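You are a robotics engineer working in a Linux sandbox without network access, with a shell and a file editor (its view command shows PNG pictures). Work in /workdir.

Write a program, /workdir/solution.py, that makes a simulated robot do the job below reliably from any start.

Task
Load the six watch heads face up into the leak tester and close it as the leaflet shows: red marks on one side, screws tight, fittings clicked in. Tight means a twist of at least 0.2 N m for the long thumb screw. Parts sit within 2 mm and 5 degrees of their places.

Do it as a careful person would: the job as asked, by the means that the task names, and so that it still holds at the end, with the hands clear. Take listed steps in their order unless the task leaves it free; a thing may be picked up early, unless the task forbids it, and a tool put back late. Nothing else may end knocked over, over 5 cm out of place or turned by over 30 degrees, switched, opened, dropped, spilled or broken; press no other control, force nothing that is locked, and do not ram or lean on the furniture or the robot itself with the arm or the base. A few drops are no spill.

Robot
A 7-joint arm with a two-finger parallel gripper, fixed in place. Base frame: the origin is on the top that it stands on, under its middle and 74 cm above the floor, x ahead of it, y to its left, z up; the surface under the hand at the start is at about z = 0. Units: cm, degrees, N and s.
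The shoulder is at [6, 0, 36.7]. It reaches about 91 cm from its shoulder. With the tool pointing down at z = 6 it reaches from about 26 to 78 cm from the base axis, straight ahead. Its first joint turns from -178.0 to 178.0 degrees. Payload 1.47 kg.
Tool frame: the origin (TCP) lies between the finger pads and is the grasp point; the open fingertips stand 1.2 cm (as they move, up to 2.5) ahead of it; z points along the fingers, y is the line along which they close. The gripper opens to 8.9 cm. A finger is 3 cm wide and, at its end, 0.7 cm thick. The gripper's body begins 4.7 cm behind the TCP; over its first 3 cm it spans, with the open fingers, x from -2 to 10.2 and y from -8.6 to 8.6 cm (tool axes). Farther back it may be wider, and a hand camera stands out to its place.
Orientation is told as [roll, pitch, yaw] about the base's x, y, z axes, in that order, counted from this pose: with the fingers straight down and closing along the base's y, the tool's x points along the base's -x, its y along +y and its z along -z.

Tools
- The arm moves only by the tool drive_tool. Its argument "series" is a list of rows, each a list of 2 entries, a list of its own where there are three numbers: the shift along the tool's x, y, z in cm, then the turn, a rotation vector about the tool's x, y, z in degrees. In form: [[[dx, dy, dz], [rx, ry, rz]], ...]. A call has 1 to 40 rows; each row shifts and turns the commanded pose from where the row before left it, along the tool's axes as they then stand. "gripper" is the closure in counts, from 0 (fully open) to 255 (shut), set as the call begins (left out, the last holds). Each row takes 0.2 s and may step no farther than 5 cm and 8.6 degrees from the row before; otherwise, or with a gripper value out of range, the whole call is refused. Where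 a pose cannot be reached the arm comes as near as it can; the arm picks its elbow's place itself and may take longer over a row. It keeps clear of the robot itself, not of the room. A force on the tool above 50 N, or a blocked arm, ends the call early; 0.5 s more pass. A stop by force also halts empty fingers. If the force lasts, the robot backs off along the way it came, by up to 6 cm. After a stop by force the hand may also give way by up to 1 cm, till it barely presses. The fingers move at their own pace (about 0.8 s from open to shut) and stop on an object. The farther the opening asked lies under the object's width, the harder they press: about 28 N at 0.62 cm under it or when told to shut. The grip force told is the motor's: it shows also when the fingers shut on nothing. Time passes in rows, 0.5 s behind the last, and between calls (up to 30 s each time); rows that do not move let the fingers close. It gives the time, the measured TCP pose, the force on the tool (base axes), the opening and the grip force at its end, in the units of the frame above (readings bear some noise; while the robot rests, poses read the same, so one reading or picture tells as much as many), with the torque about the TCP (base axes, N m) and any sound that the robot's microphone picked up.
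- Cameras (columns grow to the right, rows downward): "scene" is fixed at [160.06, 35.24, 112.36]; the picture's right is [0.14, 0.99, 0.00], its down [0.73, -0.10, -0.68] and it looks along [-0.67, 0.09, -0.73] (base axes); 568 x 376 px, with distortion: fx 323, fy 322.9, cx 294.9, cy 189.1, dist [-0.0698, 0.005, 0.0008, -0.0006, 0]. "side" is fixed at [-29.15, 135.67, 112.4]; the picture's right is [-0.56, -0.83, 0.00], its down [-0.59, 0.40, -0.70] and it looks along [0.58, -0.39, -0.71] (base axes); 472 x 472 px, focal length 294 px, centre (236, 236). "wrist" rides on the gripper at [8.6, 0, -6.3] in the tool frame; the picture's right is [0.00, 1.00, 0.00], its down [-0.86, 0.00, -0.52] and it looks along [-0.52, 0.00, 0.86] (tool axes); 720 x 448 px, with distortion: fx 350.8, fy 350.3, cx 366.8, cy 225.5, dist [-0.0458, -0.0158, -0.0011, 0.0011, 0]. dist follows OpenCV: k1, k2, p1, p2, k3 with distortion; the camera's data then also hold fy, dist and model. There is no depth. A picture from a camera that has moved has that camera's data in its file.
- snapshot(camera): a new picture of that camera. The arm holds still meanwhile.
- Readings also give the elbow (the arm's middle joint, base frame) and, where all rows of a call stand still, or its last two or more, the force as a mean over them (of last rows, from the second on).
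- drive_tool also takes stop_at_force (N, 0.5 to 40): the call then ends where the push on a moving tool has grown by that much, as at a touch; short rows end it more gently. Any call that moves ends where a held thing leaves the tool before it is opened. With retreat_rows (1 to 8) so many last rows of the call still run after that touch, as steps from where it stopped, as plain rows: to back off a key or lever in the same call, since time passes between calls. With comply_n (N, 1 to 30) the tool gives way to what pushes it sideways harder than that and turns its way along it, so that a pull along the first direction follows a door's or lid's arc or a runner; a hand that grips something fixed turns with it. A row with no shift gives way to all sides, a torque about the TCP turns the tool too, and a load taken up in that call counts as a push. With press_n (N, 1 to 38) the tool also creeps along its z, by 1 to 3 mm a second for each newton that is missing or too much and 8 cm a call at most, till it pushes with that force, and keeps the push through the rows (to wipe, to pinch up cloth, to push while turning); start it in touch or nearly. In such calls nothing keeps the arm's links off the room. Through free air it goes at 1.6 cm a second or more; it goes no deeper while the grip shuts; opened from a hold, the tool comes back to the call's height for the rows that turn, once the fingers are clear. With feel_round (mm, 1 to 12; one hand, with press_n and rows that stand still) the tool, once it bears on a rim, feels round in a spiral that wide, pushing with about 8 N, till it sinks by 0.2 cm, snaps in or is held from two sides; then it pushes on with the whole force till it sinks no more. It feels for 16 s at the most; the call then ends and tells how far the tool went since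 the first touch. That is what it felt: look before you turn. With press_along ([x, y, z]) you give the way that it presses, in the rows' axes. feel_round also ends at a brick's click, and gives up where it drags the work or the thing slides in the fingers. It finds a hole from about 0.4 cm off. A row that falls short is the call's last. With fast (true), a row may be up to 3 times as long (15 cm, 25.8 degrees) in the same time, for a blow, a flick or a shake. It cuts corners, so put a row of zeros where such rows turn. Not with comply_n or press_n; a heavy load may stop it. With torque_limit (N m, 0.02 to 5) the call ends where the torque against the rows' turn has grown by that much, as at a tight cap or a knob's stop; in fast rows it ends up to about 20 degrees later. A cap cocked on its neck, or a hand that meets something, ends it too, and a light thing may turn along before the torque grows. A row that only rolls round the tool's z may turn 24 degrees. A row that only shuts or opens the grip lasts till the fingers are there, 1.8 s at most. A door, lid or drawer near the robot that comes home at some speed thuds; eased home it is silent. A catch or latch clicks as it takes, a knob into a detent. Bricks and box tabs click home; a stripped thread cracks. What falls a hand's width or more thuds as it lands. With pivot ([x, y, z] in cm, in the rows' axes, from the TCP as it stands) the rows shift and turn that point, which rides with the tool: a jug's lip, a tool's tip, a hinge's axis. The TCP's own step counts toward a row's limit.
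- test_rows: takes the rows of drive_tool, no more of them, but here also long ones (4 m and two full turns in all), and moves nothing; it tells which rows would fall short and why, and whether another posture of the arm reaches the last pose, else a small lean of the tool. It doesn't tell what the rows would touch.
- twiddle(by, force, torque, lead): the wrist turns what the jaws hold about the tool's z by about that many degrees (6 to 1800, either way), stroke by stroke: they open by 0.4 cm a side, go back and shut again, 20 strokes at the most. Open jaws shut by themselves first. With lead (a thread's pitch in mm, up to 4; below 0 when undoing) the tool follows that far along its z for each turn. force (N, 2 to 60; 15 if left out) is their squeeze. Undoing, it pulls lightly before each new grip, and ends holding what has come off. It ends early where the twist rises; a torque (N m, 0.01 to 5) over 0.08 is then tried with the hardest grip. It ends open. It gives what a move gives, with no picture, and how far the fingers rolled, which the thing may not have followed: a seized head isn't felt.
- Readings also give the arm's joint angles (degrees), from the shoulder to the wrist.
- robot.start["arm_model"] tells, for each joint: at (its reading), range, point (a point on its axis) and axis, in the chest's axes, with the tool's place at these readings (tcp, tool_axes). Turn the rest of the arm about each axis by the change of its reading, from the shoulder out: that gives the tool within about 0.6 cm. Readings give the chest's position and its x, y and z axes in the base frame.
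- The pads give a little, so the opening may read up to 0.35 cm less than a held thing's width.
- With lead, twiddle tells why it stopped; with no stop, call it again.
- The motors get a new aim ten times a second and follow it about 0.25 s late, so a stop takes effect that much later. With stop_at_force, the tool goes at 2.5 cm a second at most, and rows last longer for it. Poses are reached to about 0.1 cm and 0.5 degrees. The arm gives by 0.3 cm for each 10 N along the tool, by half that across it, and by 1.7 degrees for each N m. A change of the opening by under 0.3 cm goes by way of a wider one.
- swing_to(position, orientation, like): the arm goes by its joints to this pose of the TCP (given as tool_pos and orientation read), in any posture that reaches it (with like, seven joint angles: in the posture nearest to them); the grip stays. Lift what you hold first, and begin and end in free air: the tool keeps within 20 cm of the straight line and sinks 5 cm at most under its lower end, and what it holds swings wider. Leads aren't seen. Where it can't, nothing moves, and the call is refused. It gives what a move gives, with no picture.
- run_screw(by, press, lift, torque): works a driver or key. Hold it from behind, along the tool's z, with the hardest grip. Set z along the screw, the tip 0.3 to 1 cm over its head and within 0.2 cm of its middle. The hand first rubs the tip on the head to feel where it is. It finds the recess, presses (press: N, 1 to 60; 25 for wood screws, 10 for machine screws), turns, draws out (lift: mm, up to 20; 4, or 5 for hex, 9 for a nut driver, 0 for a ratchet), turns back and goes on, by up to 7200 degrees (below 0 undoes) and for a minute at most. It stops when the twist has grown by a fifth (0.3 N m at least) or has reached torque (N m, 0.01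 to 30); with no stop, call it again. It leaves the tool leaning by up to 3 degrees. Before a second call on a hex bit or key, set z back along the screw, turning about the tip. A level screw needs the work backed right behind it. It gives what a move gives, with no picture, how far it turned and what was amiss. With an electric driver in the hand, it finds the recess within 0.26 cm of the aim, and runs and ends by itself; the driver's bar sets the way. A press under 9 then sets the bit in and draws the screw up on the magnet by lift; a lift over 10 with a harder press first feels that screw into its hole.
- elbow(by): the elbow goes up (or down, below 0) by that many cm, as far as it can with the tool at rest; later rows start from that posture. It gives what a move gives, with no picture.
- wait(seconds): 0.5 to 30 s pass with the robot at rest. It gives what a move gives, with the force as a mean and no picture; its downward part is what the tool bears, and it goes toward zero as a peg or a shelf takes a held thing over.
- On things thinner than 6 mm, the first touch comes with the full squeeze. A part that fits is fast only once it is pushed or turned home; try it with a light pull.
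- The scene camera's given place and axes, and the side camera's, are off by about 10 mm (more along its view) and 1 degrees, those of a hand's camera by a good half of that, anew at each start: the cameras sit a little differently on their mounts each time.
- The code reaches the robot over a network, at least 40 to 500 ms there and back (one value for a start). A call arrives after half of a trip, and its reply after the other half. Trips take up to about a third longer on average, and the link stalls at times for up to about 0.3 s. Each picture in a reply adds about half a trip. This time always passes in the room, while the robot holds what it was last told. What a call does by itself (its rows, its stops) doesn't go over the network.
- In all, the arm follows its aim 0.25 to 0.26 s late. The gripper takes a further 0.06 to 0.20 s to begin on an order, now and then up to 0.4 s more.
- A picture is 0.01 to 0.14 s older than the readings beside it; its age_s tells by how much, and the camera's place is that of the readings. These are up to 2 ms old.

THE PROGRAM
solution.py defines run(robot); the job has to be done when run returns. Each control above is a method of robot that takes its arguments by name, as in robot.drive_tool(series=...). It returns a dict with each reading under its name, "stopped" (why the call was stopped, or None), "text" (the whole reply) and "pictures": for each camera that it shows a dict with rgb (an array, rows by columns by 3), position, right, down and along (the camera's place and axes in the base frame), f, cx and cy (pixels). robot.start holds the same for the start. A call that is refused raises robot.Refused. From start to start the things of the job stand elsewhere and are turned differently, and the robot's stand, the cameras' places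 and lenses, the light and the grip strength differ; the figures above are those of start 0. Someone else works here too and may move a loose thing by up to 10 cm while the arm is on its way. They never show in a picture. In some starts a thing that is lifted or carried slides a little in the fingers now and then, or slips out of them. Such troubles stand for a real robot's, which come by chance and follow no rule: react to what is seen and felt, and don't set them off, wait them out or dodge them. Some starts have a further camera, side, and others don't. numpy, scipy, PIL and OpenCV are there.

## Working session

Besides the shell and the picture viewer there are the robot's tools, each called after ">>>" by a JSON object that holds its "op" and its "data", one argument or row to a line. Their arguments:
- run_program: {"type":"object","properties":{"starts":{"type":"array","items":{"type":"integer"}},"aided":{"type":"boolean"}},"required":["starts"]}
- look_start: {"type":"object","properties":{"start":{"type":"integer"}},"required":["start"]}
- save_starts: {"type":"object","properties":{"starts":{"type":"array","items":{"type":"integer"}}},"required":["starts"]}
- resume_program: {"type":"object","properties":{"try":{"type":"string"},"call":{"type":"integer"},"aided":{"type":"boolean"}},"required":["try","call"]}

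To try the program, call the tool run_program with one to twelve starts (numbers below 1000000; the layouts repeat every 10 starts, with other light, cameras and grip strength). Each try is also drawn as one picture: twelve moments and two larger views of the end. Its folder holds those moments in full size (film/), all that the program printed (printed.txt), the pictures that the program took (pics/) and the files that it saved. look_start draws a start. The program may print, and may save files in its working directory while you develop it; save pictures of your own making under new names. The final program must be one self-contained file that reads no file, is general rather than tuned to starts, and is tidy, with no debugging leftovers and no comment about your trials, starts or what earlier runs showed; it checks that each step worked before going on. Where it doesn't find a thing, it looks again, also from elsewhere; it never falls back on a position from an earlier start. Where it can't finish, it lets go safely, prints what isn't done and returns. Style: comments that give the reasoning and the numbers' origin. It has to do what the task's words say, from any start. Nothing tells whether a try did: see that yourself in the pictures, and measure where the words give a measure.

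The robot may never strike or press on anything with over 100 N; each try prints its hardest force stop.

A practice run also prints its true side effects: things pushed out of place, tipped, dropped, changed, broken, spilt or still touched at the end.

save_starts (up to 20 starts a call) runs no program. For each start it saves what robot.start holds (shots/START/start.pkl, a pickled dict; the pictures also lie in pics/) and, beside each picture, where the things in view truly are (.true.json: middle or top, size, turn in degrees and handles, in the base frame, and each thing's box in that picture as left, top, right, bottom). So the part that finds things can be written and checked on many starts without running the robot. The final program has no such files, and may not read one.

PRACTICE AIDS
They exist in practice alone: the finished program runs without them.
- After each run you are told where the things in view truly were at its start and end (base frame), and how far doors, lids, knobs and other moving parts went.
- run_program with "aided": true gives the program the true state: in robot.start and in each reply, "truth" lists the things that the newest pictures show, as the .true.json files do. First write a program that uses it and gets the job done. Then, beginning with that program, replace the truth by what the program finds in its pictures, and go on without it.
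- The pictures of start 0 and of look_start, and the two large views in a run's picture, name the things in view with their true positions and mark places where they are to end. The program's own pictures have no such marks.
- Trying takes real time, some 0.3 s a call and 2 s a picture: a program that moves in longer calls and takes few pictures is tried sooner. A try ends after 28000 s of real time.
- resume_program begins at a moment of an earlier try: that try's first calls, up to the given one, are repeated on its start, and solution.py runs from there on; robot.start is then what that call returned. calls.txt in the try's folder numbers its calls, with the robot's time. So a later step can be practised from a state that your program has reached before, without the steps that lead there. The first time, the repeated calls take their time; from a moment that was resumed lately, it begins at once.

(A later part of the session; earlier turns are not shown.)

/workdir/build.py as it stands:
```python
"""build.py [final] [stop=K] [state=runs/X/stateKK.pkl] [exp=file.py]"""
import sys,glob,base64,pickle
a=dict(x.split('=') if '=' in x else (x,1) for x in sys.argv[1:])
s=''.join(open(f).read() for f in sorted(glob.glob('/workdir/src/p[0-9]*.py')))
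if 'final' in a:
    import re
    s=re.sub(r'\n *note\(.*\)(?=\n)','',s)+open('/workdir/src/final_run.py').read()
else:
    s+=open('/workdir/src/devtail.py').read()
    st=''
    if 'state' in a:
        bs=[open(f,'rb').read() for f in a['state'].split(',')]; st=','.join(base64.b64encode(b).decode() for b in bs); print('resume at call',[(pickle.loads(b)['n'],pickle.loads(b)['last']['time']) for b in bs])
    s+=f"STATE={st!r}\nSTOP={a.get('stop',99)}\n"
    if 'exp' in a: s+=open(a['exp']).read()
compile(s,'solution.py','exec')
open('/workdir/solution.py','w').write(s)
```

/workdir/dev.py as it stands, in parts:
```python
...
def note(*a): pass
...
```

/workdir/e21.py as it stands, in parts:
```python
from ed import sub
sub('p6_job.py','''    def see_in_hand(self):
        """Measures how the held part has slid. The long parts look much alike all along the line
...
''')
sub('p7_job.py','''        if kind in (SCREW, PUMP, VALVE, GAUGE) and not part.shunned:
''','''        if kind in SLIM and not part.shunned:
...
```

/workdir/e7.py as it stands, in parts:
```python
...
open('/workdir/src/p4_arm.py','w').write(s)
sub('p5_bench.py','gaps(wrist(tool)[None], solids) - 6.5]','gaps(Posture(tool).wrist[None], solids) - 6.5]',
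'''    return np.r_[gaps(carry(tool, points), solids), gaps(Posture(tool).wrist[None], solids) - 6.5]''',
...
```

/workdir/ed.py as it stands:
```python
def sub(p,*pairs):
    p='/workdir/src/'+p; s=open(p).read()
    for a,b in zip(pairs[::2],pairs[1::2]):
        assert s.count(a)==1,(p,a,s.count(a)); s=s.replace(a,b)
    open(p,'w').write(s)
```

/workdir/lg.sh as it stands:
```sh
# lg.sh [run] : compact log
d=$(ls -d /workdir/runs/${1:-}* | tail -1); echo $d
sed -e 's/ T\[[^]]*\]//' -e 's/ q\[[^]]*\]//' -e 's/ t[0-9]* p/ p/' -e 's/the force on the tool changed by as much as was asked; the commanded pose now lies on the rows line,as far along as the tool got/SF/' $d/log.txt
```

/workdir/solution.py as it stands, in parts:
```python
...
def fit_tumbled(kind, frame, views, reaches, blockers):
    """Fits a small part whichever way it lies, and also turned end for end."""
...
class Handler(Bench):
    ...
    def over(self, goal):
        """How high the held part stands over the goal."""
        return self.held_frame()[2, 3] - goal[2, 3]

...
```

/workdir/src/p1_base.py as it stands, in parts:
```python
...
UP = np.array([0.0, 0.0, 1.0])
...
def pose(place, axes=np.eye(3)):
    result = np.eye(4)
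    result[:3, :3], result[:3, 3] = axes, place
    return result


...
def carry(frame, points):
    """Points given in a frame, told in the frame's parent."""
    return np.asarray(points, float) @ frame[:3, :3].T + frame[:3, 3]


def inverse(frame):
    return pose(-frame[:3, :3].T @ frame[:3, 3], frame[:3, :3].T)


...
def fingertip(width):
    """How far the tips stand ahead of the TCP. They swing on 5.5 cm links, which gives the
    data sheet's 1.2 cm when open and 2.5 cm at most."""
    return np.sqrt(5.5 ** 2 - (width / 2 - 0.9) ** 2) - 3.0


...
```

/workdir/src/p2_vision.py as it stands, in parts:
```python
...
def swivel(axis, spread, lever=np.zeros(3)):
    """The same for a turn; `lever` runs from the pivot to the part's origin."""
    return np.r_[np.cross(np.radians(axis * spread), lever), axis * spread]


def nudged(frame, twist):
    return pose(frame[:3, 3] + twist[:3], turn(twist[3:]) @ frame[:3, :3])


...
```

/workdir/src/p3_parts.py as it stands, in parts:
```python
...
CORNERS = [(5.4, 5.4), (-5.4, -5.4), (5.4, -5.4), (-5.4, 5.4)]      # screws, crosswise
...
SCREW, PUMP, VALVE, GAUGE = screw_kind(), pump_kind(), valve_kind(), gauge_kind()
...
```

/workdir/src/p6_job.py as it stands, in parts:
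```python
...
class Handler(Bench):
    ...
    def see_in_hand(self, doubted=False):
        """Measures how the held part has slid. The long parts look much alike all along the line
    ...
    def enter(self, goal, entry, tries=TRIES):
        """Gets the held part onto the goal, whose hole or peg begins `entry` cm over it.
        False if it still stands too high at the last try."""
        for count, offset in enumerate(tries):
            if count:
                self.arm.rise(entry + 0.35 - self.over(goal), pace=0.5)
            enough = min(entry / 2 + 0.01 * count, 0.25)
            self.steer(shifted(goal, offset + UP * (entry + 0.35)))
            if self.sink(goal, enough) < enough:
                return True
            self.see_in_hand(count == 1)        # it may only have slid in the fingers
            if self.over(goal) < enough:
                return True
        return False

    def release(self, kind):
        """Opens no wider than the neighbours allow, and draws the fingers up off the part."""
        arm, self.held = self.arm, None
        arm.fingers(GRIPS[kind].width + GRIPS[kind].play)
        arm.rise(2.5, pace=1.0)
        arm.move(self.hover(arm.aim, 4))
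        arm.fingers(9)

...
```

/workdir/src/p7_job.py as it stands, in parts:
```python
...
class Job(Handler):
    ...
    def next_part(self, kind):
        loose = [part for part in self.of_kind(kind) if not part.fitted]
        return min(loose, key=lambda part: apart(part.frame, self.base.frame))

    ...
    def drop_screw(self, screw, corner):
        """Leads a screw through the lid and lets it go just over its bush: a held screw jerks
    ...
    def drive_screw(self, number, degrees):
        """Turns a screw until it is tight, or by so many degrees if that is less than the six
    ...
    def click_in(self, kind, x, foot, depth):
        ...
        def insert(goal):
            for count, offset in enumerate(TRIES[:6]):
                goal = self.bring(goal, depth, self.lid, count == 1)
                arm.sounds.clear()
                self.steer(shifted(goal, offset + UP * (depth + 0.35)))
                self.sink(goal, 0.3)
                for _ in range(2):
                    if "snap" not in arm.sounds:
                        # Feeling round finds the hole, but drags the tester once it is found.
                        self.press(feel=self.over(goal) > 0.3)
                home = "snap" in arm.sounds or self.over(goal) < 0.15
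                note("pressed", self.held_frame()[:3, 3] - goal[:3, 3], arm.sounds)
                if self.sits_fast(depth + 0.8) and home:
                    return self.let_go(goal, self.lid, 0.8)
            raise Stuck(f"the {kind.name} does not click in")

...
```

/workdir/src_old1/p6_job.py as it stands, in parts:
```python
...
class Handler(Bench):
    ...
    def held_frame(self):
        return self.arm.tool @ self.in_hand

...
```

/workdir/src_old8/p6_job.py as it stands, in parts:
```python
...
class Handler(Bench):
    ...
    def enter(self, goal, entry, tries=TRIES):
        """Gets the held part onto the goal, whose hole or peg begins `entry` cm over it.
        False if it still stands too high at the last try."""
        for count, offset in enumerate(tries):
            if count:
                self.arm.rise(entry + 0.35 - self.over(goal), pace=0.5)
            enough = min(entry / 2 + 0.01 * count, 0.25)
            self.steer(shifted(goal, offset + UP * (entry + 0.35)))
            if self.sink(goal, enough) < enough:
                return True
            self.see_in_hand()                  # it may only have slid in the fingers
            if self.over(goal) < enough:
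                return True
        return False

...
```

```bash
cd /workdir && cat > e22.py <<'EOF'
from ed import sub
sub('p6_job.py','''            self.see_in_hand(count == 1)        # it may only have slid in the fingers
''','''            self.see_in_hand()                  # it may only have slid in the fingers
''')
EOF
PYTHONPATH=. python3 e22.py
cat > extilt.py <<'EOF'
# practice harness: the belief about each fitting's hold is falsified by a tilt and a slide; no racks
import random
_lift, _install, _steps = Job.lift, Job.install, Job.steps
RNG = random.Random()
PLAN = (0, 1, 4, 5, 6, 7, 8, 9, 10)
def lift(self):
    _lift(self)
    if self.held.kind in (PUMP, VALVE, GAUGE) and not getattr(self.held, 'falsified', 0):
        self.held.falsified = 1
        tool, f = self.arm.tool, self.held_frame()
        t = RNG.choice((-1, 1)) * RNG.uniform(5, 14); d = RNG.uniform(0, 0.6)
        pv = carry(tool, (0, 0, fingertip(self.arm.width) - 1.2))
        self.in_hand = inverse(tool) @ nudged(f, swivel(tool[:3, 1], t, f[:3, 3] - pv)) @ pose(UP * d)
        note('FALSIFIED', self.held.kind.name, t, d)
def install(self, part, holder, seat, insert):
    try:
        _install(self, part, holder, seat, insert); note('OK', part.kind.name)
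    except Trouble as t:
        note('FAIL', part.kind.name, t, traceback.format_exc()[-300:].replace('\n', ' '))
        if self.held: self.release(part.kind)
        part.fitted = True; part.frame = pose((100, 100, 0))
    return part
def steps(self):
    S = _steps(self)
    return [(n, f if k in PLAN else (lambda: None)) for k, (n, f) in enumerate(S)]
def put_screws(self):
    for corner in CORNERS[:2]: self.screws.append(self.drop_screw(self.next_part(SCREW), corner))
def tighten(self):
    self.drive_screw(0, 1900); self.drive_screw(1, 2900); self.drive_screw(0, 2900)
Job.lift, Job.install, Job.steps, Job.tighten, Job.put_screws = lift, install, steps, tighten, put_screws
EOF
python3 build.py exp=extilt.py
```

```text
(no output)
```

>>> {"op": "run_program", "data": {
  "starts": [114,112,117,111],
  "aided": true
}}

```text
start 114: the simulator could not run this start; take another

start 112: the simulator could not run this start; take another

start 117: the simulator could not run this start; take another

start 111: the simulator could not run this start; take another
```

```bash
cd /workdir; ls -la runs | tail -8; ls -la runs/042* 2>/dev/null | head -30; python3 -c "
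import importlib.util,sys
s=importlib.util.spec_from_file_location('solution','solution.py'); m=importlib.util.module_from_spec(s); s.loader.exec_module(m); print('loads', m.run)"; df -h /workdir /tmp; free -m; du -sh runs shots v pics
```

```text
drwxr-xr-x   2 agent agent  4096 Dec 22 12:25 040_start119
drwxr-xr-x   4 agent agent  4096 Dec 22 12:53 041_start112
drwxr-xr-x   4 agent agent  4096 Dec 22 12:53 041_start114
drwxr-xr-x   4 agent agent  4096 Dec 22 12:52 041_start116
drwxr-xr-x   4 agent agent  4096 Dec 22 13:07 042_start111
drwxr-xr-x   4 agent agent  4096 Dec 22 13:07 042_start112
drwxr-xr-x   4 agent agent  4096 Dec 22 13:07 042_start114
drwxr-xr-x   4 agent agent  4096 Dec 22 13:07 042_start117
runs/042_start111:
total 22932
drwxr-xr-x   4 agent agent   4096 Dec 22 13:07 .
drwxr-xr-x 129 agent agent   4096 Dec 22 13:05 ..
drwxr-xr-x   2 agent agent  12288 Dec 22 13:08 .link
drwxr-xr-x   2 agent agent   4096 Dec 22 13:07 pics
-rw-r--r--   1 agent agent      0 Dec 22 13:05 printed.txt
-rw-r--r--   1 agent agent 968331 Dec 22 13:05 s0004.pkl
-rw-r--r--   1 agent agent 968331 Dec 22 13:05 s0007.pkl
-rw-r--r--   1 agent agent 968331 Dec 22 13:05 s0010.pkl
-rw-r--r--   1 agent agent 968331 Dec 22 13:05 s0012.pkl
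-rw-r--r--   1 agent agent 968331 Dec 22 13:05 s0015.pkl
-rw-r--r--   1 agent agent 968331 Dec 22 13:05 s0018.pkl
-rw-r--r--   1 agent agent 968331 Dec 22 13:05 s0020.pkl
-rw-r--r--   1 agent agent 968331 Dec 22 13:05 s0023.pkl
-rw-r--r--   1 agent agent 968331 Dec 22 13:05 s0025.pkl
-rw-r--r--   1 agent agent 968331 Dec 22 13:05 s0027.pkl
-rw-r--r--   1 agent agent 968331 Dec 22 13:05 s0029.pkl
-rw-r--r--   1 agent agent 968331 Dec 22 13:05 s0031.pkl
-rw-r--r--   1 agent agent 968331 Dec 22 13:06 s0039.pkl
-rw-r--r--   1 agent agent 968331 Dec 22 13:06 s0050.pkl
-rw-r--r--   1 agent agent 968331 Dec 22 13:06 s0052.pkl
-rw-r--r--   1 agent agent 968331 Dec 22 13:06 s0060.pkl
-rw-r--r--   1 agent agent 968331 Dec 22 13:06 s0074.pkl
-rw-r--r--   1 agent agent 968331 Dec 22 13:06 s0077.pkl
-rw-r--r--   1 agent agent 968331 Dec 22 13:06 s0084.pkl
-rw-r--r--   1 agent agent 968331 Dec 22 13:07 s0097.pkl
-rw-r--r--   1 agent agent 968331 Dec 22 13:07 s0099.pkl
-rw-r--r--   1 agent agent 968331 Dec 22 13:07 s0106.pkl
-rw-r--r--   1 agent agent 968331 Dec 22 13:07 s0123.pkl
loads <function run at 0x7fc75518af20>
Filesystem      Size  Used Avail Use% Mounted on
/dev/vda        252G  8.7G   73G  11% /
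/dev/vda        252G  8.7G   73G  11% /
               total        used        free      shared  buff/cache   available
Mem:            3984         368        3326          13         528        3616
Swap:              0           0           0
7.2G	runs
65M	shots
15M	v
4.0K	pics
```

```bash
cd /workdir && for d in runs/042*; do echo $d; ls -la --time-style=full-iso $d | grep -v 's0' ; ls $d/s0* | tail -1; cat $d/printed.txt; [ -f $d/log.txt ] && tail -5 $d/log.txt | cut -c1-300; done; uptime; ps aux | head -20; dmesg 2>/dev/null | tail -5
```

```text
runs/042_start111
total 22932
drwxr-xr-x   4 agent agent   4096 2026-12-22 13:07:35.003277316 +0000 .
drwxr-xr-x 129 agent agent   4096 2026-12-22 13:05:04.759271824 +0000 ..
drwxr-xr-x   2 agent agent  12288 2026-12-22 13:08:16.335924162 +0000 .link
drwxr-xr-x   2 agent agent   4096 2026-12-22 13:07:34.993737926 +0000 pics
-rw-r--r--   1 agent agent      0 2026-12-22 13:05:04.667271821 +0000 printed.txt
-rw-r--r--   1 agent agent 100302 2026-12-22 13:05:04.318598787 +0000 solution.py
-rw-r--r--   1 agent agent   2372 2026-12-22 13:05:05.035271834 +0000 state00.pkl
-rw-r--r--   1 agent agent   3555 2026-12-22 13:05:30.681024476 +0000 state01.pkl
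-rw-r--r--   1 agent agent   7480 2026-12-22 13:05:51.138447816 +0000 state02.pkl
-rw-r--r--   1 agent agent   7480 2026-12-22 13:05:51.138835766 +0000 state03.pkl
-rw-r--r--   1 agent agent   7480 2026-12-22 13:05:51.139123016 +0000 state04.pkl
-rw-r--r--   1 agent agent   7638 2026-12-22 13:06:19.461553738 +0000 state05.pkl
-rw-r--r--   1 agent agent   7644 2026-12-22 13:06:46.360925835 +0000 state06.pkl
-rw-r--r--   1 agent agent   7703 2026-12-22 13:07:33.578378611 +0000 state07.pkl
runs/042_start111/s0125.pkl
runs/042_start112
total 22932
drwxr-xr-x   4 agent agent   4096 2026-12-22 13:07:34.155277285 +0000 .
drwxr-xr-x 129 agent agent   4096 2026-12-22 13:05:04.759271824 +0000 ..
drwxr-xr-x   2 agent agent  12288 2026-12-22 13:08:16.245138347 +0000 .link
drwxr-xr-x   2 agent agent   4096 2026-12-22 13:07:34.142738777 +0000 pics
-rw-r--r--   1 agent agent      0 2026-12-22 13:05:03.831314466 +0000 printed.txt
-rw-r--r--   1 agent agent 100302 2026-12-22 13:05:03.407709351 +0000 solution.py
-rw-r--r--   1 agent agent   2368 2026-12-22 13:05:04.260996871 +0000 state00.pkl
-rw-r--r--   1 agent agent   3554 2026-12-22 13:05:28.663662026 +0000 state01.pkl
-rw-r--r--   1 agent agent   7391 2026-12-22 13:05:47.646031515 +0000 state02.pkl
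-rw-r--r--   1 agent agent   7391 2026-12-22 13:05:47.646418035 +0000 state03.pkl
-rw-r--r--   1 agent agent   7391 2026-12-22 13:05:47.646704605 +0000 state04.pkl
-rw-r--r--   1 agent agent   7640 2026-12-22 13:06:18.351711534 +0000 state05.pkl
-rw-r--r--   1 agent agent   7644 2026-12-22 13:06:44.430184860 +0000 state06.pkl
-rw-r--r--   1 agent agent   7707 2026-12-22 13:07:32.631277229 +0000 state07.pkl
runs/042_start112/s0122.pkl
runs/042_start114
total 22932
drwxr-xr-x   4 agent agent   4096 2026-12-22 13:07:21.635276827 +0000 .
drwxr-xr-x 129 agent agent   4096 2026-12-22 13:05:04.759271824 +0000 ..
drwxr-xr-x   2 agent agent  12288 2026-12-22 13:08:00.674313356 +0000 .link
drwxr-xr-x   2 agent agent   4096 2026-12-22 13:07:21.624497223 +0000 pics
-rw-r--r--   1 agent agent      0 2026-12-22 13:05:04.316685187 +0000 printed.txt
-rw-r--r--   1 agent agent 100302 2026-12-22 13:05:03.883369213 +0000 solution.py
-rw-r--r--   1 agent agent   2362 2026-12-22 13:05:04.693062005 +0000 state00.pkl
-rw-r--r--   1 agent agent   3463 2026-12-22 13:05:29.308150968 +0000 state01.pkl
-rw-r--r--   1 agent agent   7387 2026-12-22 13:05:49.057212551 +0000 state02.pkl
-rw-r--r--   1 agent agent   7387 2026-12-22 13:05:49.057610191 +0000 state03.pkl
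-rw-r--r--   1 agent agent   7387 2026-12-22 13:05:49.057885211 +0000 state04.pkl
-rw-r--r--   1 agent agent   7641 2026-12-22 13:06:14.805005116 +0000 state05.pkl
-rw-r--r--   1 agent agent   7644 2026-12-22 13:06:37.971275231 +0000 state06.pkl
-rw-r--r--   1 agent agent   7703 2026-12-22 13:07:19.874065217 +0000 state07.pkl
runs/042_start114/s0127.pkl
runs/042_start117
total 22932
drwxr-xr-x   4 agent agent   4096 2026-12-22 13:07:26.467277004 +0000 .
drwxr-xr-x 129 agent agent   4096 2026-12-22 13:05:04.759271824 +0000 ..
drwxr-xr-x   2 agent agent  12288 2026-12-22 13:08:06.089852993 +0000 .link
drwxr-xr-x   2 agent agent   4096 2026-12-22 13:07:26.459086875 +0000 pics
-rw-r--r--   1 agent agent      0 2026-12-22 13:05:05.150007678 +0000 printed.txt
-rw-r--r--   1 agent agent 100302 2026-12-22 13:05:04.765849021 +0000 solution.py
-rw-r--r--   1 agent agent   2368 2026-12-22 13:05:05.512711556 +0000 state00.pkl
-rw-r--r--   1 agent agent   3462 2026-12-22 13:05:29.665102456 +0000 state01.pkl
-rw-r--r--   1 agent agent   7389 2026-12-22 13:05:51.701799783 +0000 state02.pkl
-rw-r--r--   1 agent agent   7389 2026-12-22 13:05:51.702170853 +0000 state03.pkl
-rw-r--r--   1 agent agent   7389 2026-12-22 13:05:51.702475183 +0000 state04.pkl
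-rw-r--r--   1 agent agent   7635 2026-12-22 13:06:16.478106276 +0000 state05.pkl
-rw-r--r--   1 agent agent   7638 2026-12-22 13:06:41.002710894 +0000 state06.pkl
-rw-r--r--   1 agent agent   7702 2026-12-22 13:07:25.189698251 +0000 state07.pkl
runs/042_start117/s0127.pkl
 13:08:44 up 48 min,  0 users,  load average: 0.17, 0.40, 0.29
USER       PID %CPU %MEM    VSZ   RSS TTY      STAT START   TIME COMMAND
root         1  0.8  0.3  65284 13080 ?        S<Ll 12:19   0:23 /process_api --firecracker-init --addr 0.0.0.0:2024 --max-ws-buffer-size 32768 --block-local-connections --log-vsock-port 5002 --control-vsock-port 5001 --listen-vsock-port 2024 --tcp-readiness-only --auth-required
root         2  0.0  0.0      0     0 ?        S    12:19   0:00 [kthreadd]
root         3  0.0  0.0      0     0 ?        S    12:19   0:00 [pool_workqueue_release]
root         4  0.0  0.0      0     0 ?        I<   12:19   0:00 [kworker/R-rcu_gp]
root         5  0.0  0.0      0     0 ?        I<   12:19   0:00 [kworker/R-sync_wq]
root         6  0.0  0.0      0     0 ?        I<   12:19   0:00 [kworker/R-kvfree_rcu_reclaim]
root         7  0.0  0.0      0     0 ?        I<   12:19   0:00 [kworker/R-slub_flushwq]
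root         8  0.0  0.0      0     0 ?        I<   12:19   0:00 [kworker/R-netns]
root        10  0.0  0.0      0     0 ?        I<   12:19   0:00 [kworker/0:0H-kblockd]
root        12  0.0  0.0      0     0 ?        I    12:19   0:00 [kworker/u8:0-ext4-rsv-conversion]
root        13  0.0  0.0      0     0 ?        I<   12:19   0:00 [kworker/R-mm_percpu_wq]
root        14  0.0  0.0      0     0 ?        S    12:19   0:00 [ksoftirqd/0]
root        15  0.0  0.0      0     0 ?        I    12:19   0:00 [rcu_preempt]
root        16  0.0  0.0      0     0 ?        S    12:19   0:00 [rcu_exp_par_gp_kthread_worker/0]
root        17  0.0  0.0      0     0 ?        S    12:19   0:00 [rcu_exp_gp_kthread_worker]
root        18  0.0  0.0      0     0 ?        S    12:19   0:00 [migration/0]
root        19  0.0  0.0      0     0 ?        I<   12:19   0:00 [kworker/R-vmap_drain]
root        20  0.0  0.0      0     0 ?        I<   12:19   0:00 [kworker/R-vmap_drain_helpers]
root        21  0.0  0.0      0     0 ?        S    12:19   0:00 [cpuhp/0]
```

```bash
cd /workdir && ls -latr --time-style=full-iso runs/041_start114 | grep -A8 -B1 state07 | awk '{print $7,$9}'; sh lg.sh 041_start114 | grep -A22 'STEP 7' | cut -c1-220; ls -latr --time-style=full-iso runs/041_start114 | grep state | awk '{print $7,$9}'
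```

```text
12:33:44.453218616 s0382.pkl
12:33:44.479203102 state07.pkl
12:33:46.364773692 s0384.pkl
12:36:18.227817680 s0397.pkl
12:36:20.379477812 s0399.pkl
12:40:24.103320775 s0413.pkl
12:40:25.711623019 s0415.pkl
12:41:12.194606258 s0427.pkl
12:41:14.121426964 s0429.pkl
12:44:42.297413235 s0443.pkl
# === STEP 7 tightening the screws call 382
383 drive {n6} p[45.65,-14.59,16.66] o[0.0,-0.1,160.2] F[-0.3,0.3,0.3] w8.83 
384 snap
# spot thumb screw <[ 45.65 -14.41   2.3 ] y10.7 l0.0 m0.87 n52> [-0.06  0.04  0.  ]
385 drive {n1,g147} p[45.66,-14.58,16.64] o[0.0,-0.1,160.2] F[0.8,0.3,-0.2] w3.73 
386 drive {n1,sf6} p[45.67,-14.43,13.3] o[0.0,-0.2,160.2] F[-0.4,0.1,-0.1] w3.73 
387 drive {n7,sf6} p[45.8,-14.35,10.8] o[0.0,-0.1,160.2] F[-0.4,0.6,-1.1] w3.73 
388 twidd {by: 1800,lead: 1.0,torque: 0.3} p[45.59,-14.43,10.49] o[0.4,0.8,-40.2] F[0.5,-0.1,-0.1] w3.89 fingers rolled: 1100.0 | strokes: 7
389 twidd {by: 800.0,lead: 1.0,torque: 0.3} p[45.59,-14.48,10.31] o[1.3,-0.8,59.0] F[0.5,0.5,0.4] w3.89 fingers rolled: 800.0 | strokes: 6
390 drive {n4} p[45.48,-14.46,13.25] o[1.3,-0.8,59.0] F[-0.3,0.0,0.3] w3.89 
391 drive {n12} p[45.55,-14.41,13.31] o[-0.7,-1.6,148.0] F[0.4,0.0,0.4] w3.89 
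392 swing {} p[45.72,-14.44,16.79] o[-0.1,0.0,160.0] F[0.5,0.2,0.4] w3.89 
393 drive {n1,g238} p[45.71,-14.42,16.78] o[-0.1,0.0,160.0] F[-0.3,0.4,-0.4] w0.54 
394 drive {n2,sf3} p[45.69,-14.42,12.39] o[-0.1,-0.1,160.0] F[0.5,0.9,1.1] w0.54 
395 drive {n17,sf2} p[45.72,-14.45,11.37] o[-0.1,0.0,160.0] F[-0.6,0.3,0.7] w0.54 stopped in row 14: SF
# felt 1.81 [-0.6  0.3  0.7]
396 drive {n7,g0} p[45.64,-14.46,16.71] o[-0.1,0.0,160.0] F[-0.6,-0.9,0.1] w8.89 
# lid [51.09 -9.1   5.6 ]
397 snap
#T long thumb screw [45.6, -14.4, 5.3] yaw 79.0 tilt 0 z [1.8, 8.9]
# spot lid <[51.07 -9.06  5.6 ] y-179.5 l0.0 m0.86 n183> [-0.02  0.05  0.  ]
# TURNED 1900.00  1.81
398 drive {n8} p[56.51,-3.58,16.75] o[-0.1,-0.2,175.8] F[0.2,0.0,0.4] w8.89 
12:26:25.976253021 state00.pkl
12:26:47.014834017 state01.pkl
12:27:04.479851906 state02.pkl
12:29:14.031886824 state03.pkl
12:30:56.099196947 state04.pkl
12:31:25.071157434 state05.pkl
12:31:47.066509133 state06.pkl
12:33:44.479203102 state07.pkl
12:51:25.950137146 state08.pkl
12:51:52.420863478 state09.pkl
12:52:46.751244851 state10.pkl
12:53:14.718211373 state11.pkl
```

>>> {"op": "run_program", "data": {
  "starts": [104,107],
  "aided": true
}}

```text
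start 104: the program ran to its end; ended at 776 s after 249 calls; force stops 0; side effects: none; picture: runs/043_start104/film.png
truly, at the start (base frame, cm): round watch rack middle [87.1, 0.7, 1.8], turned 179.0 degrees; round watch rack middle [72.7, 0.8, 1.8], turned 179.0 degrees; clear chamber tube middle [71.6, -13.8, 3.1], turned 179.0 degrees; blue chamber lid middle [87.2, -13.9, 2.2], turned 179.0 degrees; sealed watch head middle [35.4, 6.2, 1.5], turned -114.0 degrees; sealed watch head middle [27.9, 6.7, 1.5], turned -91.0 degrees; sealed watch head middle [20.4, 7.2, 1.5], turned -68.0 degrees; sealed watch head middle [34.9, -0.8, 1.5], turned -45.0 degrees; sealed watch head middle [27.4, -0.3, 1.5], turned -22.0 degrees; sealed watch head middle [19.9, 0.2, 1.5], turned 1.0 degrees; long thumb screw middle [34.9, -15.5, 4.4], turned 176.0 degrees; long thumb screw middle [29.3, -15.1, 4.4], turned 176.0 degrees; pressure gauge middle [26.9, -8.0, 2.4], turned 176.0 degrees; red bleed valve middle [34.4, -8.4, 2.3], turned 176.0 degrees; black hand pump middle [19.5, -7.5, 4.8], turned 176.0 degrees
truly, at the end (base frame, cm): round watch rack middle [87.1, 0.7, 1.8], turned 179.0 degrees; round watch rack middle [72.7, 0.8, 1.8], turned 179.0 degrees; clear chamber tube middle [51.0, -9.1, 3.7], turned 179.0 degrees; blue chamber lid middle [51.0, -9.0, 7.2], turned 180.0 degrees; sealed watch head middle [35.4, 6.2, 1.5], turned -114.0 degrees; sealed watch head middle [27.9, 6.7, 1.5], turned -91.0 degrees; sealed watch head middle [20.4, 7.2, 1.5], turned -68.0 degrees; sealed watch head middle [34.9, -0.8, 1.5], turned -45.0 degrees; sealed watch head middle [27.4, -0.3, 1.5], turned -22.0 degrees; sealed watch head middle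 [19.9, 0.2, 1.5], turned 1.0 degrees; long thumb screw middle [45.6, -14.4, 5.2], turned -171.0 degrees; long thumb screw middle [56.4, -3.6, 5.2], turned 140.0 degrees; long thumb screw middle [23.7, -14.8, 4.4], turned 176.0 degrees; long thumb screw middle [18.1, -14.4, 4.4], turned 176.0 degrees; pressure gauge middle [51.0, -9.0, 9.5], turned -134.0 degrees; red bleed valve middle [55.2, -9.1, 9.3], turned -123.0 degrees
ALL DONE 0

start 107: the program ran to its end; ended at 764 s after 258 calls; force stops 0; side effects: none; picture: runs/043_start107/film.png
truly, at the start (base frame, cm): round watch rack middle [76.0, -9.8, 1.8], turned 139.0 degrees; round watch rack middle [65.1, -0.4, 1.8], turned 139.0 degrees; clear chamber tube middle [54.8, -10.8, 3.1], turned 139.0 degrees; blue chamber lid middle [66.6, -21.0, 2.2], turned 139.0 degrees; sealed watch head middle [40.7, 31.8, 1.5], turned -155.0 degrees; sealed watch head middle [35.4, 37.1, 1.5], turned -132.0 degrees; sealed watch head middle [30.1, 42.4, 1.5], turned -109.0 degrees; sealed watch head middle [35.7, 26.9, 1.5], turned -86.0 degrees; sealed watch head middle [30.4, 32.2, 1.5], turned -63.0 degrees; sealed watch head middle [25.1, 37.5, 1.5], turned -40.0 degrees; long thumb screw middle [26.0, 15.8, 4.4], turned 135.0 degrees; long thumb screw middle [22.0, 19.8, 4.4], turned 135.0 degrees; long thumb screw middle [18.0, 23.8, 4.4], turned 135.0 degrees; long thumb screw middle [14.1, 27.7, 4.4], turned 135.0 degrees; pressure gauge middle [25.0, 26.7, 2.4], turned 135.0 degrees; red bleed valve middle [30.3, 21.4, 2.3], turned 135.0 degrees
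truly, at the end (base frame, cm): round watch rack middle [76.0, -9.8, 1.8], turned 139.0 degrees; round watch rack middle [65.1, -0.4, 1.8], turned 139.0 degrees; clear chamber tube middle [43.8, 7.1, 3.7], turned 167.0 degrees; blue chamber lid middle [43.8, 7.1, 7.2], turned 135.0 degrees; sealed watch head middle [40.6, 31.8, 1.5], turned -155.0 degrees; sealed watch head middle [35.3, 37.1, 1.5], turned -132.0 degrees; sealed watch head middle [30.0, 42.4, 1.5], turned -109.0 degrees; sealed watch head middle [35.7, 26.9, 1.5], turned -86.0 degrees; sealed watch head middle [30.4, 32.2, 1.5], turned -63.0 degrees; sealed watch head middle [25.1, 37.5, 1.5], turned -40.0 degrees; long thumb screw middle [36.2, 7.1, 5.2], turned 101.0 degrees; long thumb screw middle [51.4, 7.1, 5.2], turned 23.0 degrees; long thumb screw middle [18.0, 23.8, 4.4], turned 135.0 degrees; long thumb screw middle [14.1, 27.7, 4.4], turned 135.0 degrees; pressure gauge middle [43.8, 7.1, 9.5], turned 57.0 degrees; red bleed valve middle [46.7, 4.3, 8.9], turned 63.0 degrees
ALL DONE 0
```

```bash
cd /workdir && sh lg.sh 043_start104 | sed -n '/STEP 8/,$p' | cut -c1-230 | grep -v '^[0-9]* snap' | head -150
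```

```text
# === STEP 8 the pump call 170
# spot lid <[50.97 -9.05  5.6 ] y179.3 l0.0 m0.88 n182> [-0.01 -0.    0.  ]
# plan hand pump 20.61 [-29.25  15.25   5.96   0.   -20.    19.25]
172 drive {n11} p[19.2,-7.55,12.28] o[-0.1,-19.7,170.0] F[-0.2,-0.1,0.0] w8.9 
# spot hand pump <[19.32 -7.52  0.8 ] y-0.0 l0.0 m0.87 n102> [-0.07 -0.05  0.  ]
174 drive {n1,g154} p[19.28,-7.49,12.28] o[0.2,-20.0,169.9] F[0.0,-0.4,0.0] w3.48 
175 drive {n1,sf6} p[19.27,-7.43,8.37] o[0.2,-20.1,169.9] F[0.3,0.2,-0.2] w3.48 
176 drive {n7,sf6} p[19.31,-7.52,5.72] o[0.2,-20.1,169.8] F[-0.4,0.8,-0.5] w3.48 
177 drive {n1,g255} p[19.29,-7.5,5.71] o[0.2,-20.1,169.9] F[0.3,-0.4,-0.4] w2.0 
178 drive {n3} p[19.29,-7.49,7.79] o[-0.1,-20.4,170.0] F[0.2,0.9,-0.4] w2.0 
# FALSIFIED hand pump 7.15 0.15
179 drive {n12} p[47.06,-8.83,14.29] o[0.3,-27.0,169.3] F[-0.6,0.4,-0.6] w2.0 
# held <[46.42 -8.78  9.4 ] y-0.7 l9.5 m1.00 n46> [ 0.54  0.02 -0.2 ] [-0.   -9.83 -0.  ]
# spot lid <[50.96 -9.08  5.6 ] y179.3 l0.0 m0.98 n101> [-0.01 -0.03  0.  ]
181 drive {n5} p[46.8,-9.1,14.66] o[-0.2,-17.4,169.3] F[0.4,0.6,-0.6] w2.0 
#T black hand pump [47.0, -9.1, 13.7] yaw 176.0 tilt 3 z [9.7, 17.7]
# held <[46.98 -9.16  9.72] y-0.7 l0.0 m0.91 n46> [-0.    0.01  0.01] [ 0.  0. -0.]
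# spot lid <[50.97 -9.06  5.6 ] y179.3 l0.0 m0.98 n116> [ 0.   -0.01  0.  ]
183 drive {n1} p[46.8,-8.95,14.67] o[-0.2,-17.4,169.3] F[0.0,-0.5,-0.1] w2.0 
184 drive {n3} p[46.82,-8.98,13.65] o[-0.2,-17.5,169.3] F[-0.9,0.3,-1.1] w2.0 
# sink [ 0.04 -0.02  1.25]
185 drive {n17,sf4} p[46.68,-8.97,12.41] o[-0.2,-17.5,169.3] F[0.2,0.5,0.3] w2.0 stopped in row 14: SF
# sink [-0.1  -0.01  0.01]
186 drive {n10,press_n: 18} p[46.83,-8.97,12.19] o[-0.1,-17.6,169.2] F[-8.0,2.1,17.7] w1.95 heard: snap
187 drive {n6} p[46.83,-8.97,12.19] o[-0.2,-17.5,169.3] F[-2.2,2.2,5.9] w1.95 
188 drive {n3} p[46.82,-8.97,12.19] o[-0.2,-17.4,169.3] F[-1.9,1.5,5.8] w1.95 
# pressed [ 0.05 -0.01 -0.21] ['snap']
189 drive {n16,sf4} p[46.82,-8.97,12.19] o[-0.1,-17.4,169.3] F[-0.2,0.6,-0.5] w1.95 stopped in row 4: SF
190 drive {n1,g154} p[46.74,-9.05,12.2] o[-0.1,-17.4,169.3] F[-0.8,-0.7,0.1] w3.55 
191 drive {n3} p[46.79,-9.01,14.77] o[-0.1,-17.4,169.3] F[-0.6,-0.1,-0.7] w3.55 
192 drive {n2} p[46.75,-9.23,18.67] o[-0.1,-17.4,169.3] F[0.1,-1.1,-0.3] w3.55 
193 drive {n1,g0} p[46.8,-9.17,18.71] o[-0.1,-17.4,169.3] F[0.1,0.3,0.0] w8.9 
# spot lid <[50.99 -9.1   5.6 ] y179.3 l0.0 m1.00 n103> [ 0.02 -0.05  0.  ]
# spot hand pump <[46.94 -9.03  7.48] y-0.7 l0.0 m0.92 n102> [-0.05  0.02  0.03]
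# OK hand pump
# === STEP 9 the bleed valve call 194
# spot lid <[51.  -9.1  5.6] y179.3 l0.0 m1.00 n102> [ 0.01 -0.    0.  ]
# plan bleed valve 0.60 [-16.61  29.63   4.7    0.     0.   -33.39]
196 drive {n9} p[34.36,-8.34,10.71] o[0.2,-0.3,130.1] F[0.6,-0.5,0.6] w8.9 
#T black hand pump [47.0, -9.0, 11.4] yaw 176.0 tilt 0 z [7.4, 15.3]
# spot bleed valve <[34.36 -8.46  0.8 ] y-0.0 l0.0 m0.95 n55> [-0.03  0.01  0.  ]
198 drive {n1,g169} p[34.38,-8.35,10.7] o[0.2,-0.3,130.1] F[0.4,0.7,-0.3] w3.0 
199 drive {n1,sf6} p[34.14,-8.27,7.12] o[0.3,-0.4,130.1] F[0.4,-0.4,-0.3] w3.0 
200 drive {n7,sf6} p[34.3,-8.24,4.73] o[0.2,-0.4,130.1] F[1.1,0.2,1.3] w3.0 
201 drive {n1,g255} p[34.3,-8.24,4.73] o[0.2,-0.3,130.1] F[-0.6,0.4,-0.1] w1.8 
202 drive {n3} p[34.29,-8.31,6.74] o[0.2,-0.3,130.1] F[-0.1,-0.1,-0.6] w1.8 
# FALSIFIED bleed valve 6.23 0.36
203 drive {n14} p[55.0,-8.99,13.28] o[0.0,-6.5,179.5] F[0.3,-0.2,0.4] w1.8 
#T red bleed valve [55.0, -9.0, 10.8] yaw -134.0 tilt 6 z [9.2, 12.3]
# held <[55.19 -9.06  9.45] y49.3 l0.0 m0.86 n44> [-0.15  0.02 -0.24] [ 0. -0.  0.]
# spot lid <[50.95 -9.07  5.6 ] y179.4 l0.0 m1.00 n140> [-0.05  0.03  0.  ]
205 drive {n1} p[54.74,-9.08,13.44] o[0.0,-6.6,179.5] F[0.1,0.1,0.6] w1.8 
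206 drive {n1} p[54.69,-9.13,13.45] o[0.0,-6.6,179.5] F[-0.1,-0.1,0.3] w1.8 
207 drive {n1} p[54.78,-9.05,13.44] o[0.0,-6.6,179.5] F[0.2,-0.1,-0.5] w1.8 
208 drive {n1} p[54.84,-9.18,13.46] o[0.0,-6.6,179.4] F[0.1,0.7,-0.9] w1.8 
209 drive {n3} p[54.69,-9.12,12.27] o[0.0,-6.6,179.5] F[0.3,-0.9,-0.4] w1.8 
210 drive {n1} p[54.69,-9.13,12.3] o[0.0,-6.6,179.4] F[-0.3,0.1,-0.3] w1.8 
211 drive {n1} p[54.69,-9.13,12.29] o[0.0,-6.6,179.4] F[0.6,-0.1,-1.2] w1.8 
212 drive {n1} p[54.84,-9.14,12.3] o[0.0,-6.6,179.4] F[1.8,0.8,-0.2] w1.8 
# sink [ 0.05 -0.01  1.03]
213 drive {n15,sf4} p[54.85,-9.12,12.21] o[0.0,-6.6,179.5] F[-0.2,0.7,0.3] w1.8 stopped in row 5: SF
# sink [0.06 0.01 0.94]
214 drive {n14,sf4} p[54.81,-9.14,12.21] o[0.0,-6.6,179.4] F[-1.0,0.1,0.7] w1.8 stopped in row 3: SF
# sink [ 0.02 -0.01  0.94]
215 drive {n10,press_n: 18,feel_round: 3} p[55.32,-9.06,11.35] o[-0.2,-6.3,179.4] F[0.2,-0.1,0.0] w1.73 the tool went since the first touch: [0.43,0.08,-0.85] | stopped in row 10: it sank and bears again,or is held from two sides;
216 drive {n1} p[55.32,-9.06,11.35] o[-0.2,-6.3,179.4] F[-0.3,0.3,0.4] w1.73 
217 drive {n10,press_n: 18} p[55.58,-9.06,11.0] o[-0.2,-6.0,179.4] F[-5.1,1.5,17.3] w1.73 
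218 drive {n6} p[55.57,-9.06,11.01] o[-0.2,-6.1,179.4] F[0.3,-0.2,6.2] w1.73 
219 drive {n3} p[55.57,-9.06,11.01] o[-0.2,-6.1,179.4] F[0.8,0.4,6.1] w1.73 
# pressed [ 0.81  0.08 -0.26] []
220 drive {n16,sf4} p[55.5,-9.06,11.07] o[-0.1,-5.8,179.4] F[2.8,-0.4,-0.9] w1.73 stopped in row 5: SF
221 drive {n1,g169} p[55.28,-8.96,11.08] o[-0.2,-6.5,179.4] F[1.2,-0.4,0.3] w3.04 
222 drive {n3} p[55.42,-9.16,13.54] o[-0.2,-6.5,179.4] F[-0.4,0.0,0.2] w3.04 
223 drive {n2} p[55.45,-9.23,17.42] o[-0.2,-6.5,179.4] F[-0.2,-0.1,0.7] w3.04 
224 drive {n1,g0} p[55.46,-9.23,17.42] o[-0.2,-6.5,179.4] F[-0.3,-0.2,0.3] w8.85 
#T long thumb screw [56.4, -3.6, 5.2] yaw 140.0 tilt 0 z [1.7, 8.8]
#T red bleed valve [55.2, -9.1, 9.3] yaw -123.0 tilt 10 z [7.7, 11.0]
# spot lid <[50.97 -9.04  5.6 ] y179.6 l0.0 m1.00 n203> [-0.03  0.06  0.  ]
# spot bleed valve <[55.1  -9.06  7.52] y49.6 l0.0 m0.96 n57> [0.13 0.   0.07]
# OK bleed valve
# === STEP 10 the gauge call 225
# spot lid <[50.96 -9.04  5.6 ] y179.6 l0.0 m1.00 n202> [-0.01 -0.    0.  ]
# plan pressure gauge 3.66 [-20.9   22.38   4.78   0.     0.   -39.1 ]
227 drive {n13} p[26.61,-7.88,10.7] o[-0.1,0.0,119.9] F[-0.8,0.1,-0.6] w8.85 
# spot pressure gauge <[26.89 -7.97  0.8 ] y-0.0 l0.0 m0.97 n96> [-0.01  0.02  0.  ]
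229 drive {n1,g109} p[26.64,-7.89,10.71] o[-0.2,0.1,120.0] F[0.1,-0.3,0.0] w5.07 
230 drive {n1,sf6} p[26.95,-8.09,7.38] o[-0.2,0.1,120.0] F[0.0,-0.4,-0.3] w5.07 
231 drive {n7,sf6} p[27.06,-7.89,4.83] o[-0.2,0.0,120.0] F[-0.1,0.1,-0.3] w5.07 
232 drive {n1,g255} p[27.01,-7.89,4.84] o[-0.2,0.0,120.0] F[-0.4,0.2,0.1] w4.15 
233 drive {n3} p[27.09,-7.97,6.79] o[-0.2,0.1,120.0] F[1.0,0.1,-0.3] w4.15 
# FALSIFIED pressure gauge -5.42 0.10
234 drive {n14} p[50.83,-9.05,14.02] o[-0.1,5.2,169.8] F[0.1,-0.9,0.4] w4.15 
#T pressure gauge [51.0, -9.1, 11.7] yaw -134.0 tilt 6 z [9.8, 13.5]
# held <[51.14 -9.11 10.16] y49.7 l4.6 m0.95 n80> [-0.22 -0.03  0.03] [-0.    4.81 -0.  ]
# spot lid <[50.95 -9.07  5.6 ] y179.6 l0.0 m0.95 n133> [-0.01 -0.04  0.  ]
236 drive {n1} p[50.99,-9.07,14.35] o[0.3,0.8,169.4] F[-0.4,-0.5,-0.7] w4.15 
237 drive {n3} p[51.01,-9.01,13.26] o[0.2,0.8,169.4] F[0.3,-0.8,-0.1] w4.15 
238 drive {n1} p[51.01,-9.01,13.27] o[0.2,0.8,169.4] F[0.1,-0.2,-1.3] w4.15 
239 drive {n1} p[51.01,-9.01,13.27] o[0.2,0.8,169.4] F[-0.6,-0.2,-0.9] w4.15 
240 drive {n1} p[51.01,-9.01,13.27] o[0.2,0.8,169.4] F[-0.3,0.0,-1.6] w4.15 
# sink [0.08 0.03 1.44]
241 drive {n19,sf4} p[50.96,-9.0,11.91] o[-0.2,1.0,169.5] F[2.9,2.4,-1.9] w4.14 heard: snap | stopped in row 16: SF
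# sink [0.05 0.07 0.08]
# pressed [0.05 0.07 0.08] ['snap']
242 drive {n17,sf4} p[50.96,-9.03,11.93] o[-0.4,0.9,169.4] F[3.6,1.0,-2.6] w4.14 stopped in row 3: SF
243 drive {n1,g109} p[50.95,-9.04,11.93] o[-0.4,0.9,169.4] F[-0.6,0.1,0.3] w5.1 
244 drive {n3} p[50.85,-9.08,14.48] o[0.0,0.6,169.4] F[-0.1,-0.2,-0.5] w5.1 
245 drive {n2} p[50.75,-8.98,18.44] o[0.0,0.6,169.5] F[0.1,-0.6,-0.3] w5.1 
246 drive {n1,g0} p[50.76,-9.03,18.43] o[0.0,0.6,169.4] F[0.8,0.7,0.9] w8.86 
#T pressure gauge [51.0, -9.0, 9.5] yaw -134.0 tilt 0 z [7.9, 11.1]
# spot lid <[50.95 -9.07  5.6 ] y179.5 l0.0 m0.88 n172> [-0.01 -0.04  0.  ]
# spot pressure gauge <[50.95 -9.07  7.93] y49.5 l0.0 m0.90 n96> [-0.    0.    0.03]
# OK pressure gauge
248 drive {n4} p[50.74,-9.2,28.55] o[0.0,0.6,169.4] F[0.4,-0.6,0.3] w8.86 
```

```bash
cd /workdir && echo with snap: $(cat runs/*/log.txt | grep '# pressed' | grep -c snap); grep '# pressed' runs/*/log.txt | grep -v snap | cut -c1-120; sh lg.sh 043_start107 | sed -n '/STEP 8/,$p' | cut -c1-200 | grep -E 'FALS|held|pressed|press_n|OK|STUCK|#T (red|black|pres)|snap \||heard'
```

```text
with snap: 127
runs/012_start2/log.txt:# pressed [ 0.06 -0.11 -0.07] ['chest axes', 'chest position', 'elbow', 'finger_force', 'ft_forc
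runs/015_start2/log.txt:# pressed [ 0.4   0.61 -0.19] time: 1268.8
runs/015_start2/log.txt:# pressed [ 0.08  0.03 -0.21] time: 1315.5
runs/015_start2/log.txt:# pressed [ 0.04  0.05 -0.24] time: 1353.5
runs/016_start7/log.txt:# pressed [0.08 0.17 0.18] []
runs/016_start9/log.txt:# pressed [ 0.12 -0.11  0.41] []
runs/016_start9/log.txt:# pressed [ 0.22 -0.14 -0.04] []
runs/016_start9/log.txt:# pressed [ 0.3  -0.04 -0.83] []
runs/016_start9/log.txt:# pressed [ 0.34  0.12 -1.12] []
runs/018_start26/log.txt:# pressed [ 0.35 -0.14  0.35] []
runs/023_start40/log.txt:# pressed [ 0.02 -0.13  0.17] []
runs/023_start40/log.txt:# pressed [ 0.16 -0.05 -0.38] []
runs/023_start40/log.txt:# pressed [ 0.33 -0.12 -1.09] []
runs/023_start43/log.txt:# pressed [0.39 0.02 0.14] []
runs/023_start43/log.txt:# pressed [ 0.26  0.01 -0.02] []
runs/023_start43/log.txt:# pressed [ 0.3  -0.07 -0.19] []
runs/023_start43/log.txt:# pressed [ 0.06  0.09 -0.82] []
runs/023_start44/log.txt:# pressed [ 0.01 -0.23  0.15] []
runs/023_start44/log.txt:# pressed [ 0.19 -0.14 -0.19] []
runs/023_start44/log.txt:# pressed [ 0.3   0.07 -0.31] []
runs/023_start44/log.txt:# pressed [ 0.32  0.08 -0.31] []
runs/023_start44/log.txt:# pressed [ 0.03  0.07 -1.1 ] []
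runs/023_start44/log.txt:# pressed [ 0.32 -0.17 -1.61] []
runs/023_start49/log.txt:# pressed [0.22 0.05 0.2 ] []
runs/023_start49/log.txt:# pressed [ 0.05 -0.02 -0.34] []
runs/023_start49/log.txt:# pressed [ 0.42 -0.11 -0.43] []
runs/023_start49/log.txt:# pressed [ 0.26  0.07 -1.2 ] []
runs/023_start49/log.txt:# pressed [-0.06 -0.06 -1.71] []
runs/023_start49/log.txt:# pressed [ 0.38 -0.15 -2.  ] []
runs/043_start104/log.txt:# pressed [ 0.81  0.08 -0.26] []
runs/043_start107/log.txt:# pressed [-0.46 -0.09  0.05] []
# FALSIFIED hand pump 12.79 0.39
# held <[41.17 10.09  9.78] y-94.6 l0.0 m0.84 n38> [ 0.   -0.01  0.09] [-0.  0. -0.]
187 drive {n10,press_n: 18,feel_round: 3} p[40.76,9.7,11.98] o[0.3,-12.9,156.1] F[-0.5,0.5,2.2] w2.04 the tool went since the first touch: [-0.62,-0.07,-0.91] | stopped in row 10: it sank and bears ag
189 drive {n10,press_n: 18} p[40.96,9.71,11.76] o[0.1,-12.9,156.2] F[-4.1,-1.5,17.4] w2.04 
# pressed [-0.46 -0.09  0.05] []
# held <[40.25 10.26  9.99] y-93.6 l17.0 m1.00 n29> [0.82 0.   0.33] [ -0.  -16.8   0. ]
#T black hand pump [41.0, 10.1, 13.3] yaw 27.0 tilt 1 z [9.4, 17.3]
# held <[40.95 10.14  9.47] y-104.7 l0.0 m0.97 n32> [ 0.12  0.   -0.16] [-0.   -0.31  0.  ]
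199 drive {n16,sf4} p[41.17,9.85,11.83] o[0.0,4.1,145.4] F[1.2,-0.3,-2.2] w2.04 heard: snap | stopped in row 13: SF
# pressed [ 0.01 -0.04  0.08] ['snap']
# OK hand pump
# FALSIFIED bleed valve -8.24 0.42
#T red bleed valve [46.8, 4.2, 10.9] yaw 70.0 tilt 8 z [9.3, 12.5]
# held <[46.98  4.15  9.49] y-64.3 l6.3 m0.98 n47> [-0.24  0.   -0.38] [-0.    6.17 -0.  ]
#T red bleed valve [46.7, 4.2, 11.2] yaw 60.0 tilt 2 z [9.7, 12.7]
# held <[46.74  4.26  9.73] y-74.8 l0.0 m0.91 n46> [ 0.   -0.   -0.01] [ 0.  0. -0.]
227 drive {n10,press_n: 18,feel_round: 3} p[46.73,4.25,11.27] o[-0.2,2.3,145.1] F[-0.4,0.3,1.1] w1.73 the tool went since the first touch: [-0.02,-0.02,-0.55] | heard: snap | stopped in row 10: it san
# pressed [ 0.04 -0.05 -0.08] ['snap']
#T red bleed valve [46.7, 4.3, 8.9] yaw 63.0 tilt 1 z [7.4, 10.3]
# OK bleed valve
#T black hand pump [41.0, 9.9, 11.4] yaw 27.0 tilt 0 z [7.4, 15.3]
# FALSIFIED pressure gauge 5.74 0.53
#T pressure gauge [43.7, 7.2, 11.3] yaw 57.0 tilt 6 z [9.4, 13.1]
# held <[43.69  7.28  9.74] y-74.4 l4.9 m0.99 n79> [ 0.2  -0.01 -0.47] [ 0.   -5.16 -0.  ]
250 drive {n16,sf4} p[43.93,7.05,11.75] o[-0.2,-0.5,155.6] F[1.6,-0.3,-1.8] w4.14 heard: snap | stopped in row 13: SF
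# pressed [ 0.04 -0.03  0.05] ['snap']
#T pressure gauge [43.8, 7.1, 9.5] yaw 57.0 tilt 0 z [7.9, 11.1]
# OK pressure gauge
```

```bash
cd /workdir && cat > e23.py <<'EOF'
from ed import sub
sub('p7_job.py','''                home = "snap" in arm.sounds or self.over(goal) < 0.15
''','''                # One that is wedged aslant resists too, but has not clicked and is off its seat.
                miss = np.linalg.norm((self.held_frame() - goal)[:3, 3])
                home = "snap" in arm.sounds or miss < 0.2
''')
EOF
PYTHONPATH=. python3 e23.py && python3 build.py final && awk 'length>100' solution.py; grep -n 'note(' solution.py; python3 -m py_compile solution.py; wc -l solution.py; cat > unused.py <<'EOF'
import ast,re,collections
s=open('solution.py').read(); t=ast.parse(s)
c=collections.Counter(re.findall(r'[A-Za-z_]\w*',re.sub(r'#.*','',s)))
for n in ast.walk(t):
    name=getattr(n,'name',None) or (n.id if isinstance(n,ast.Name) and isinstance(n.ctx,ast.Store) else None) or (n.attr if isinstance(n,ast.Attribute) and isinstance(n.ctx,ast.Store) else None)
    if name and c[name]<2: print('unused',name)
for f in ast.walk(t):
    if isinstance(f,ast.FunctionDef):
        st={n.id for n in ast.walk(f) if isinstance(n,ast.Name) and isinstance(n.ctx,ast.Store)}|{a.arg for a in f.args.args}
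        ld={n.id for n in ast.walk(f) if isinstance(n,ast.Name) and isinstance(n.ctx,ast.Load)}
        if st-ld-{'_','self'}: print(f.name,st-ld-{'_','self'})
EOF
python3 unused.py; grep -n -B3 -A1 '            return fit$' solution.py
```

```text
1891 solution.py
unused run
unused numpy
likely_poses {'score'}
1268-        if kind.body and tumbled(frame):
1269-            frame = fit_tumbled(kind, frame, views, (10, 6, 3), blockers).frame
1270-            fit = fit_tumbled(kind, frame, views, (3, 2), blockers)
1271:            return fit
1272-        for reaches in ((10, 6, 3), (3, 2)):
```

```bash
cd /workdir && cat > e24.py <<'EOF'
from ed import sub
sub('p5_bench.py','''            fit = fit_tumbled(kind, frame, views, (3, 2), blockers)
            note("tumbled", fit)
            return fit
''','''            return fit_tumbled(kind, frame, views, (3, 2), blockers)
''')
EOF
PYTHONPATH=. python3 e24.py && python3 build.py final && cp solution.py final_v8.py && rm -rf src_old8 && cp -r src src_old8
```

```text
(no output)
```

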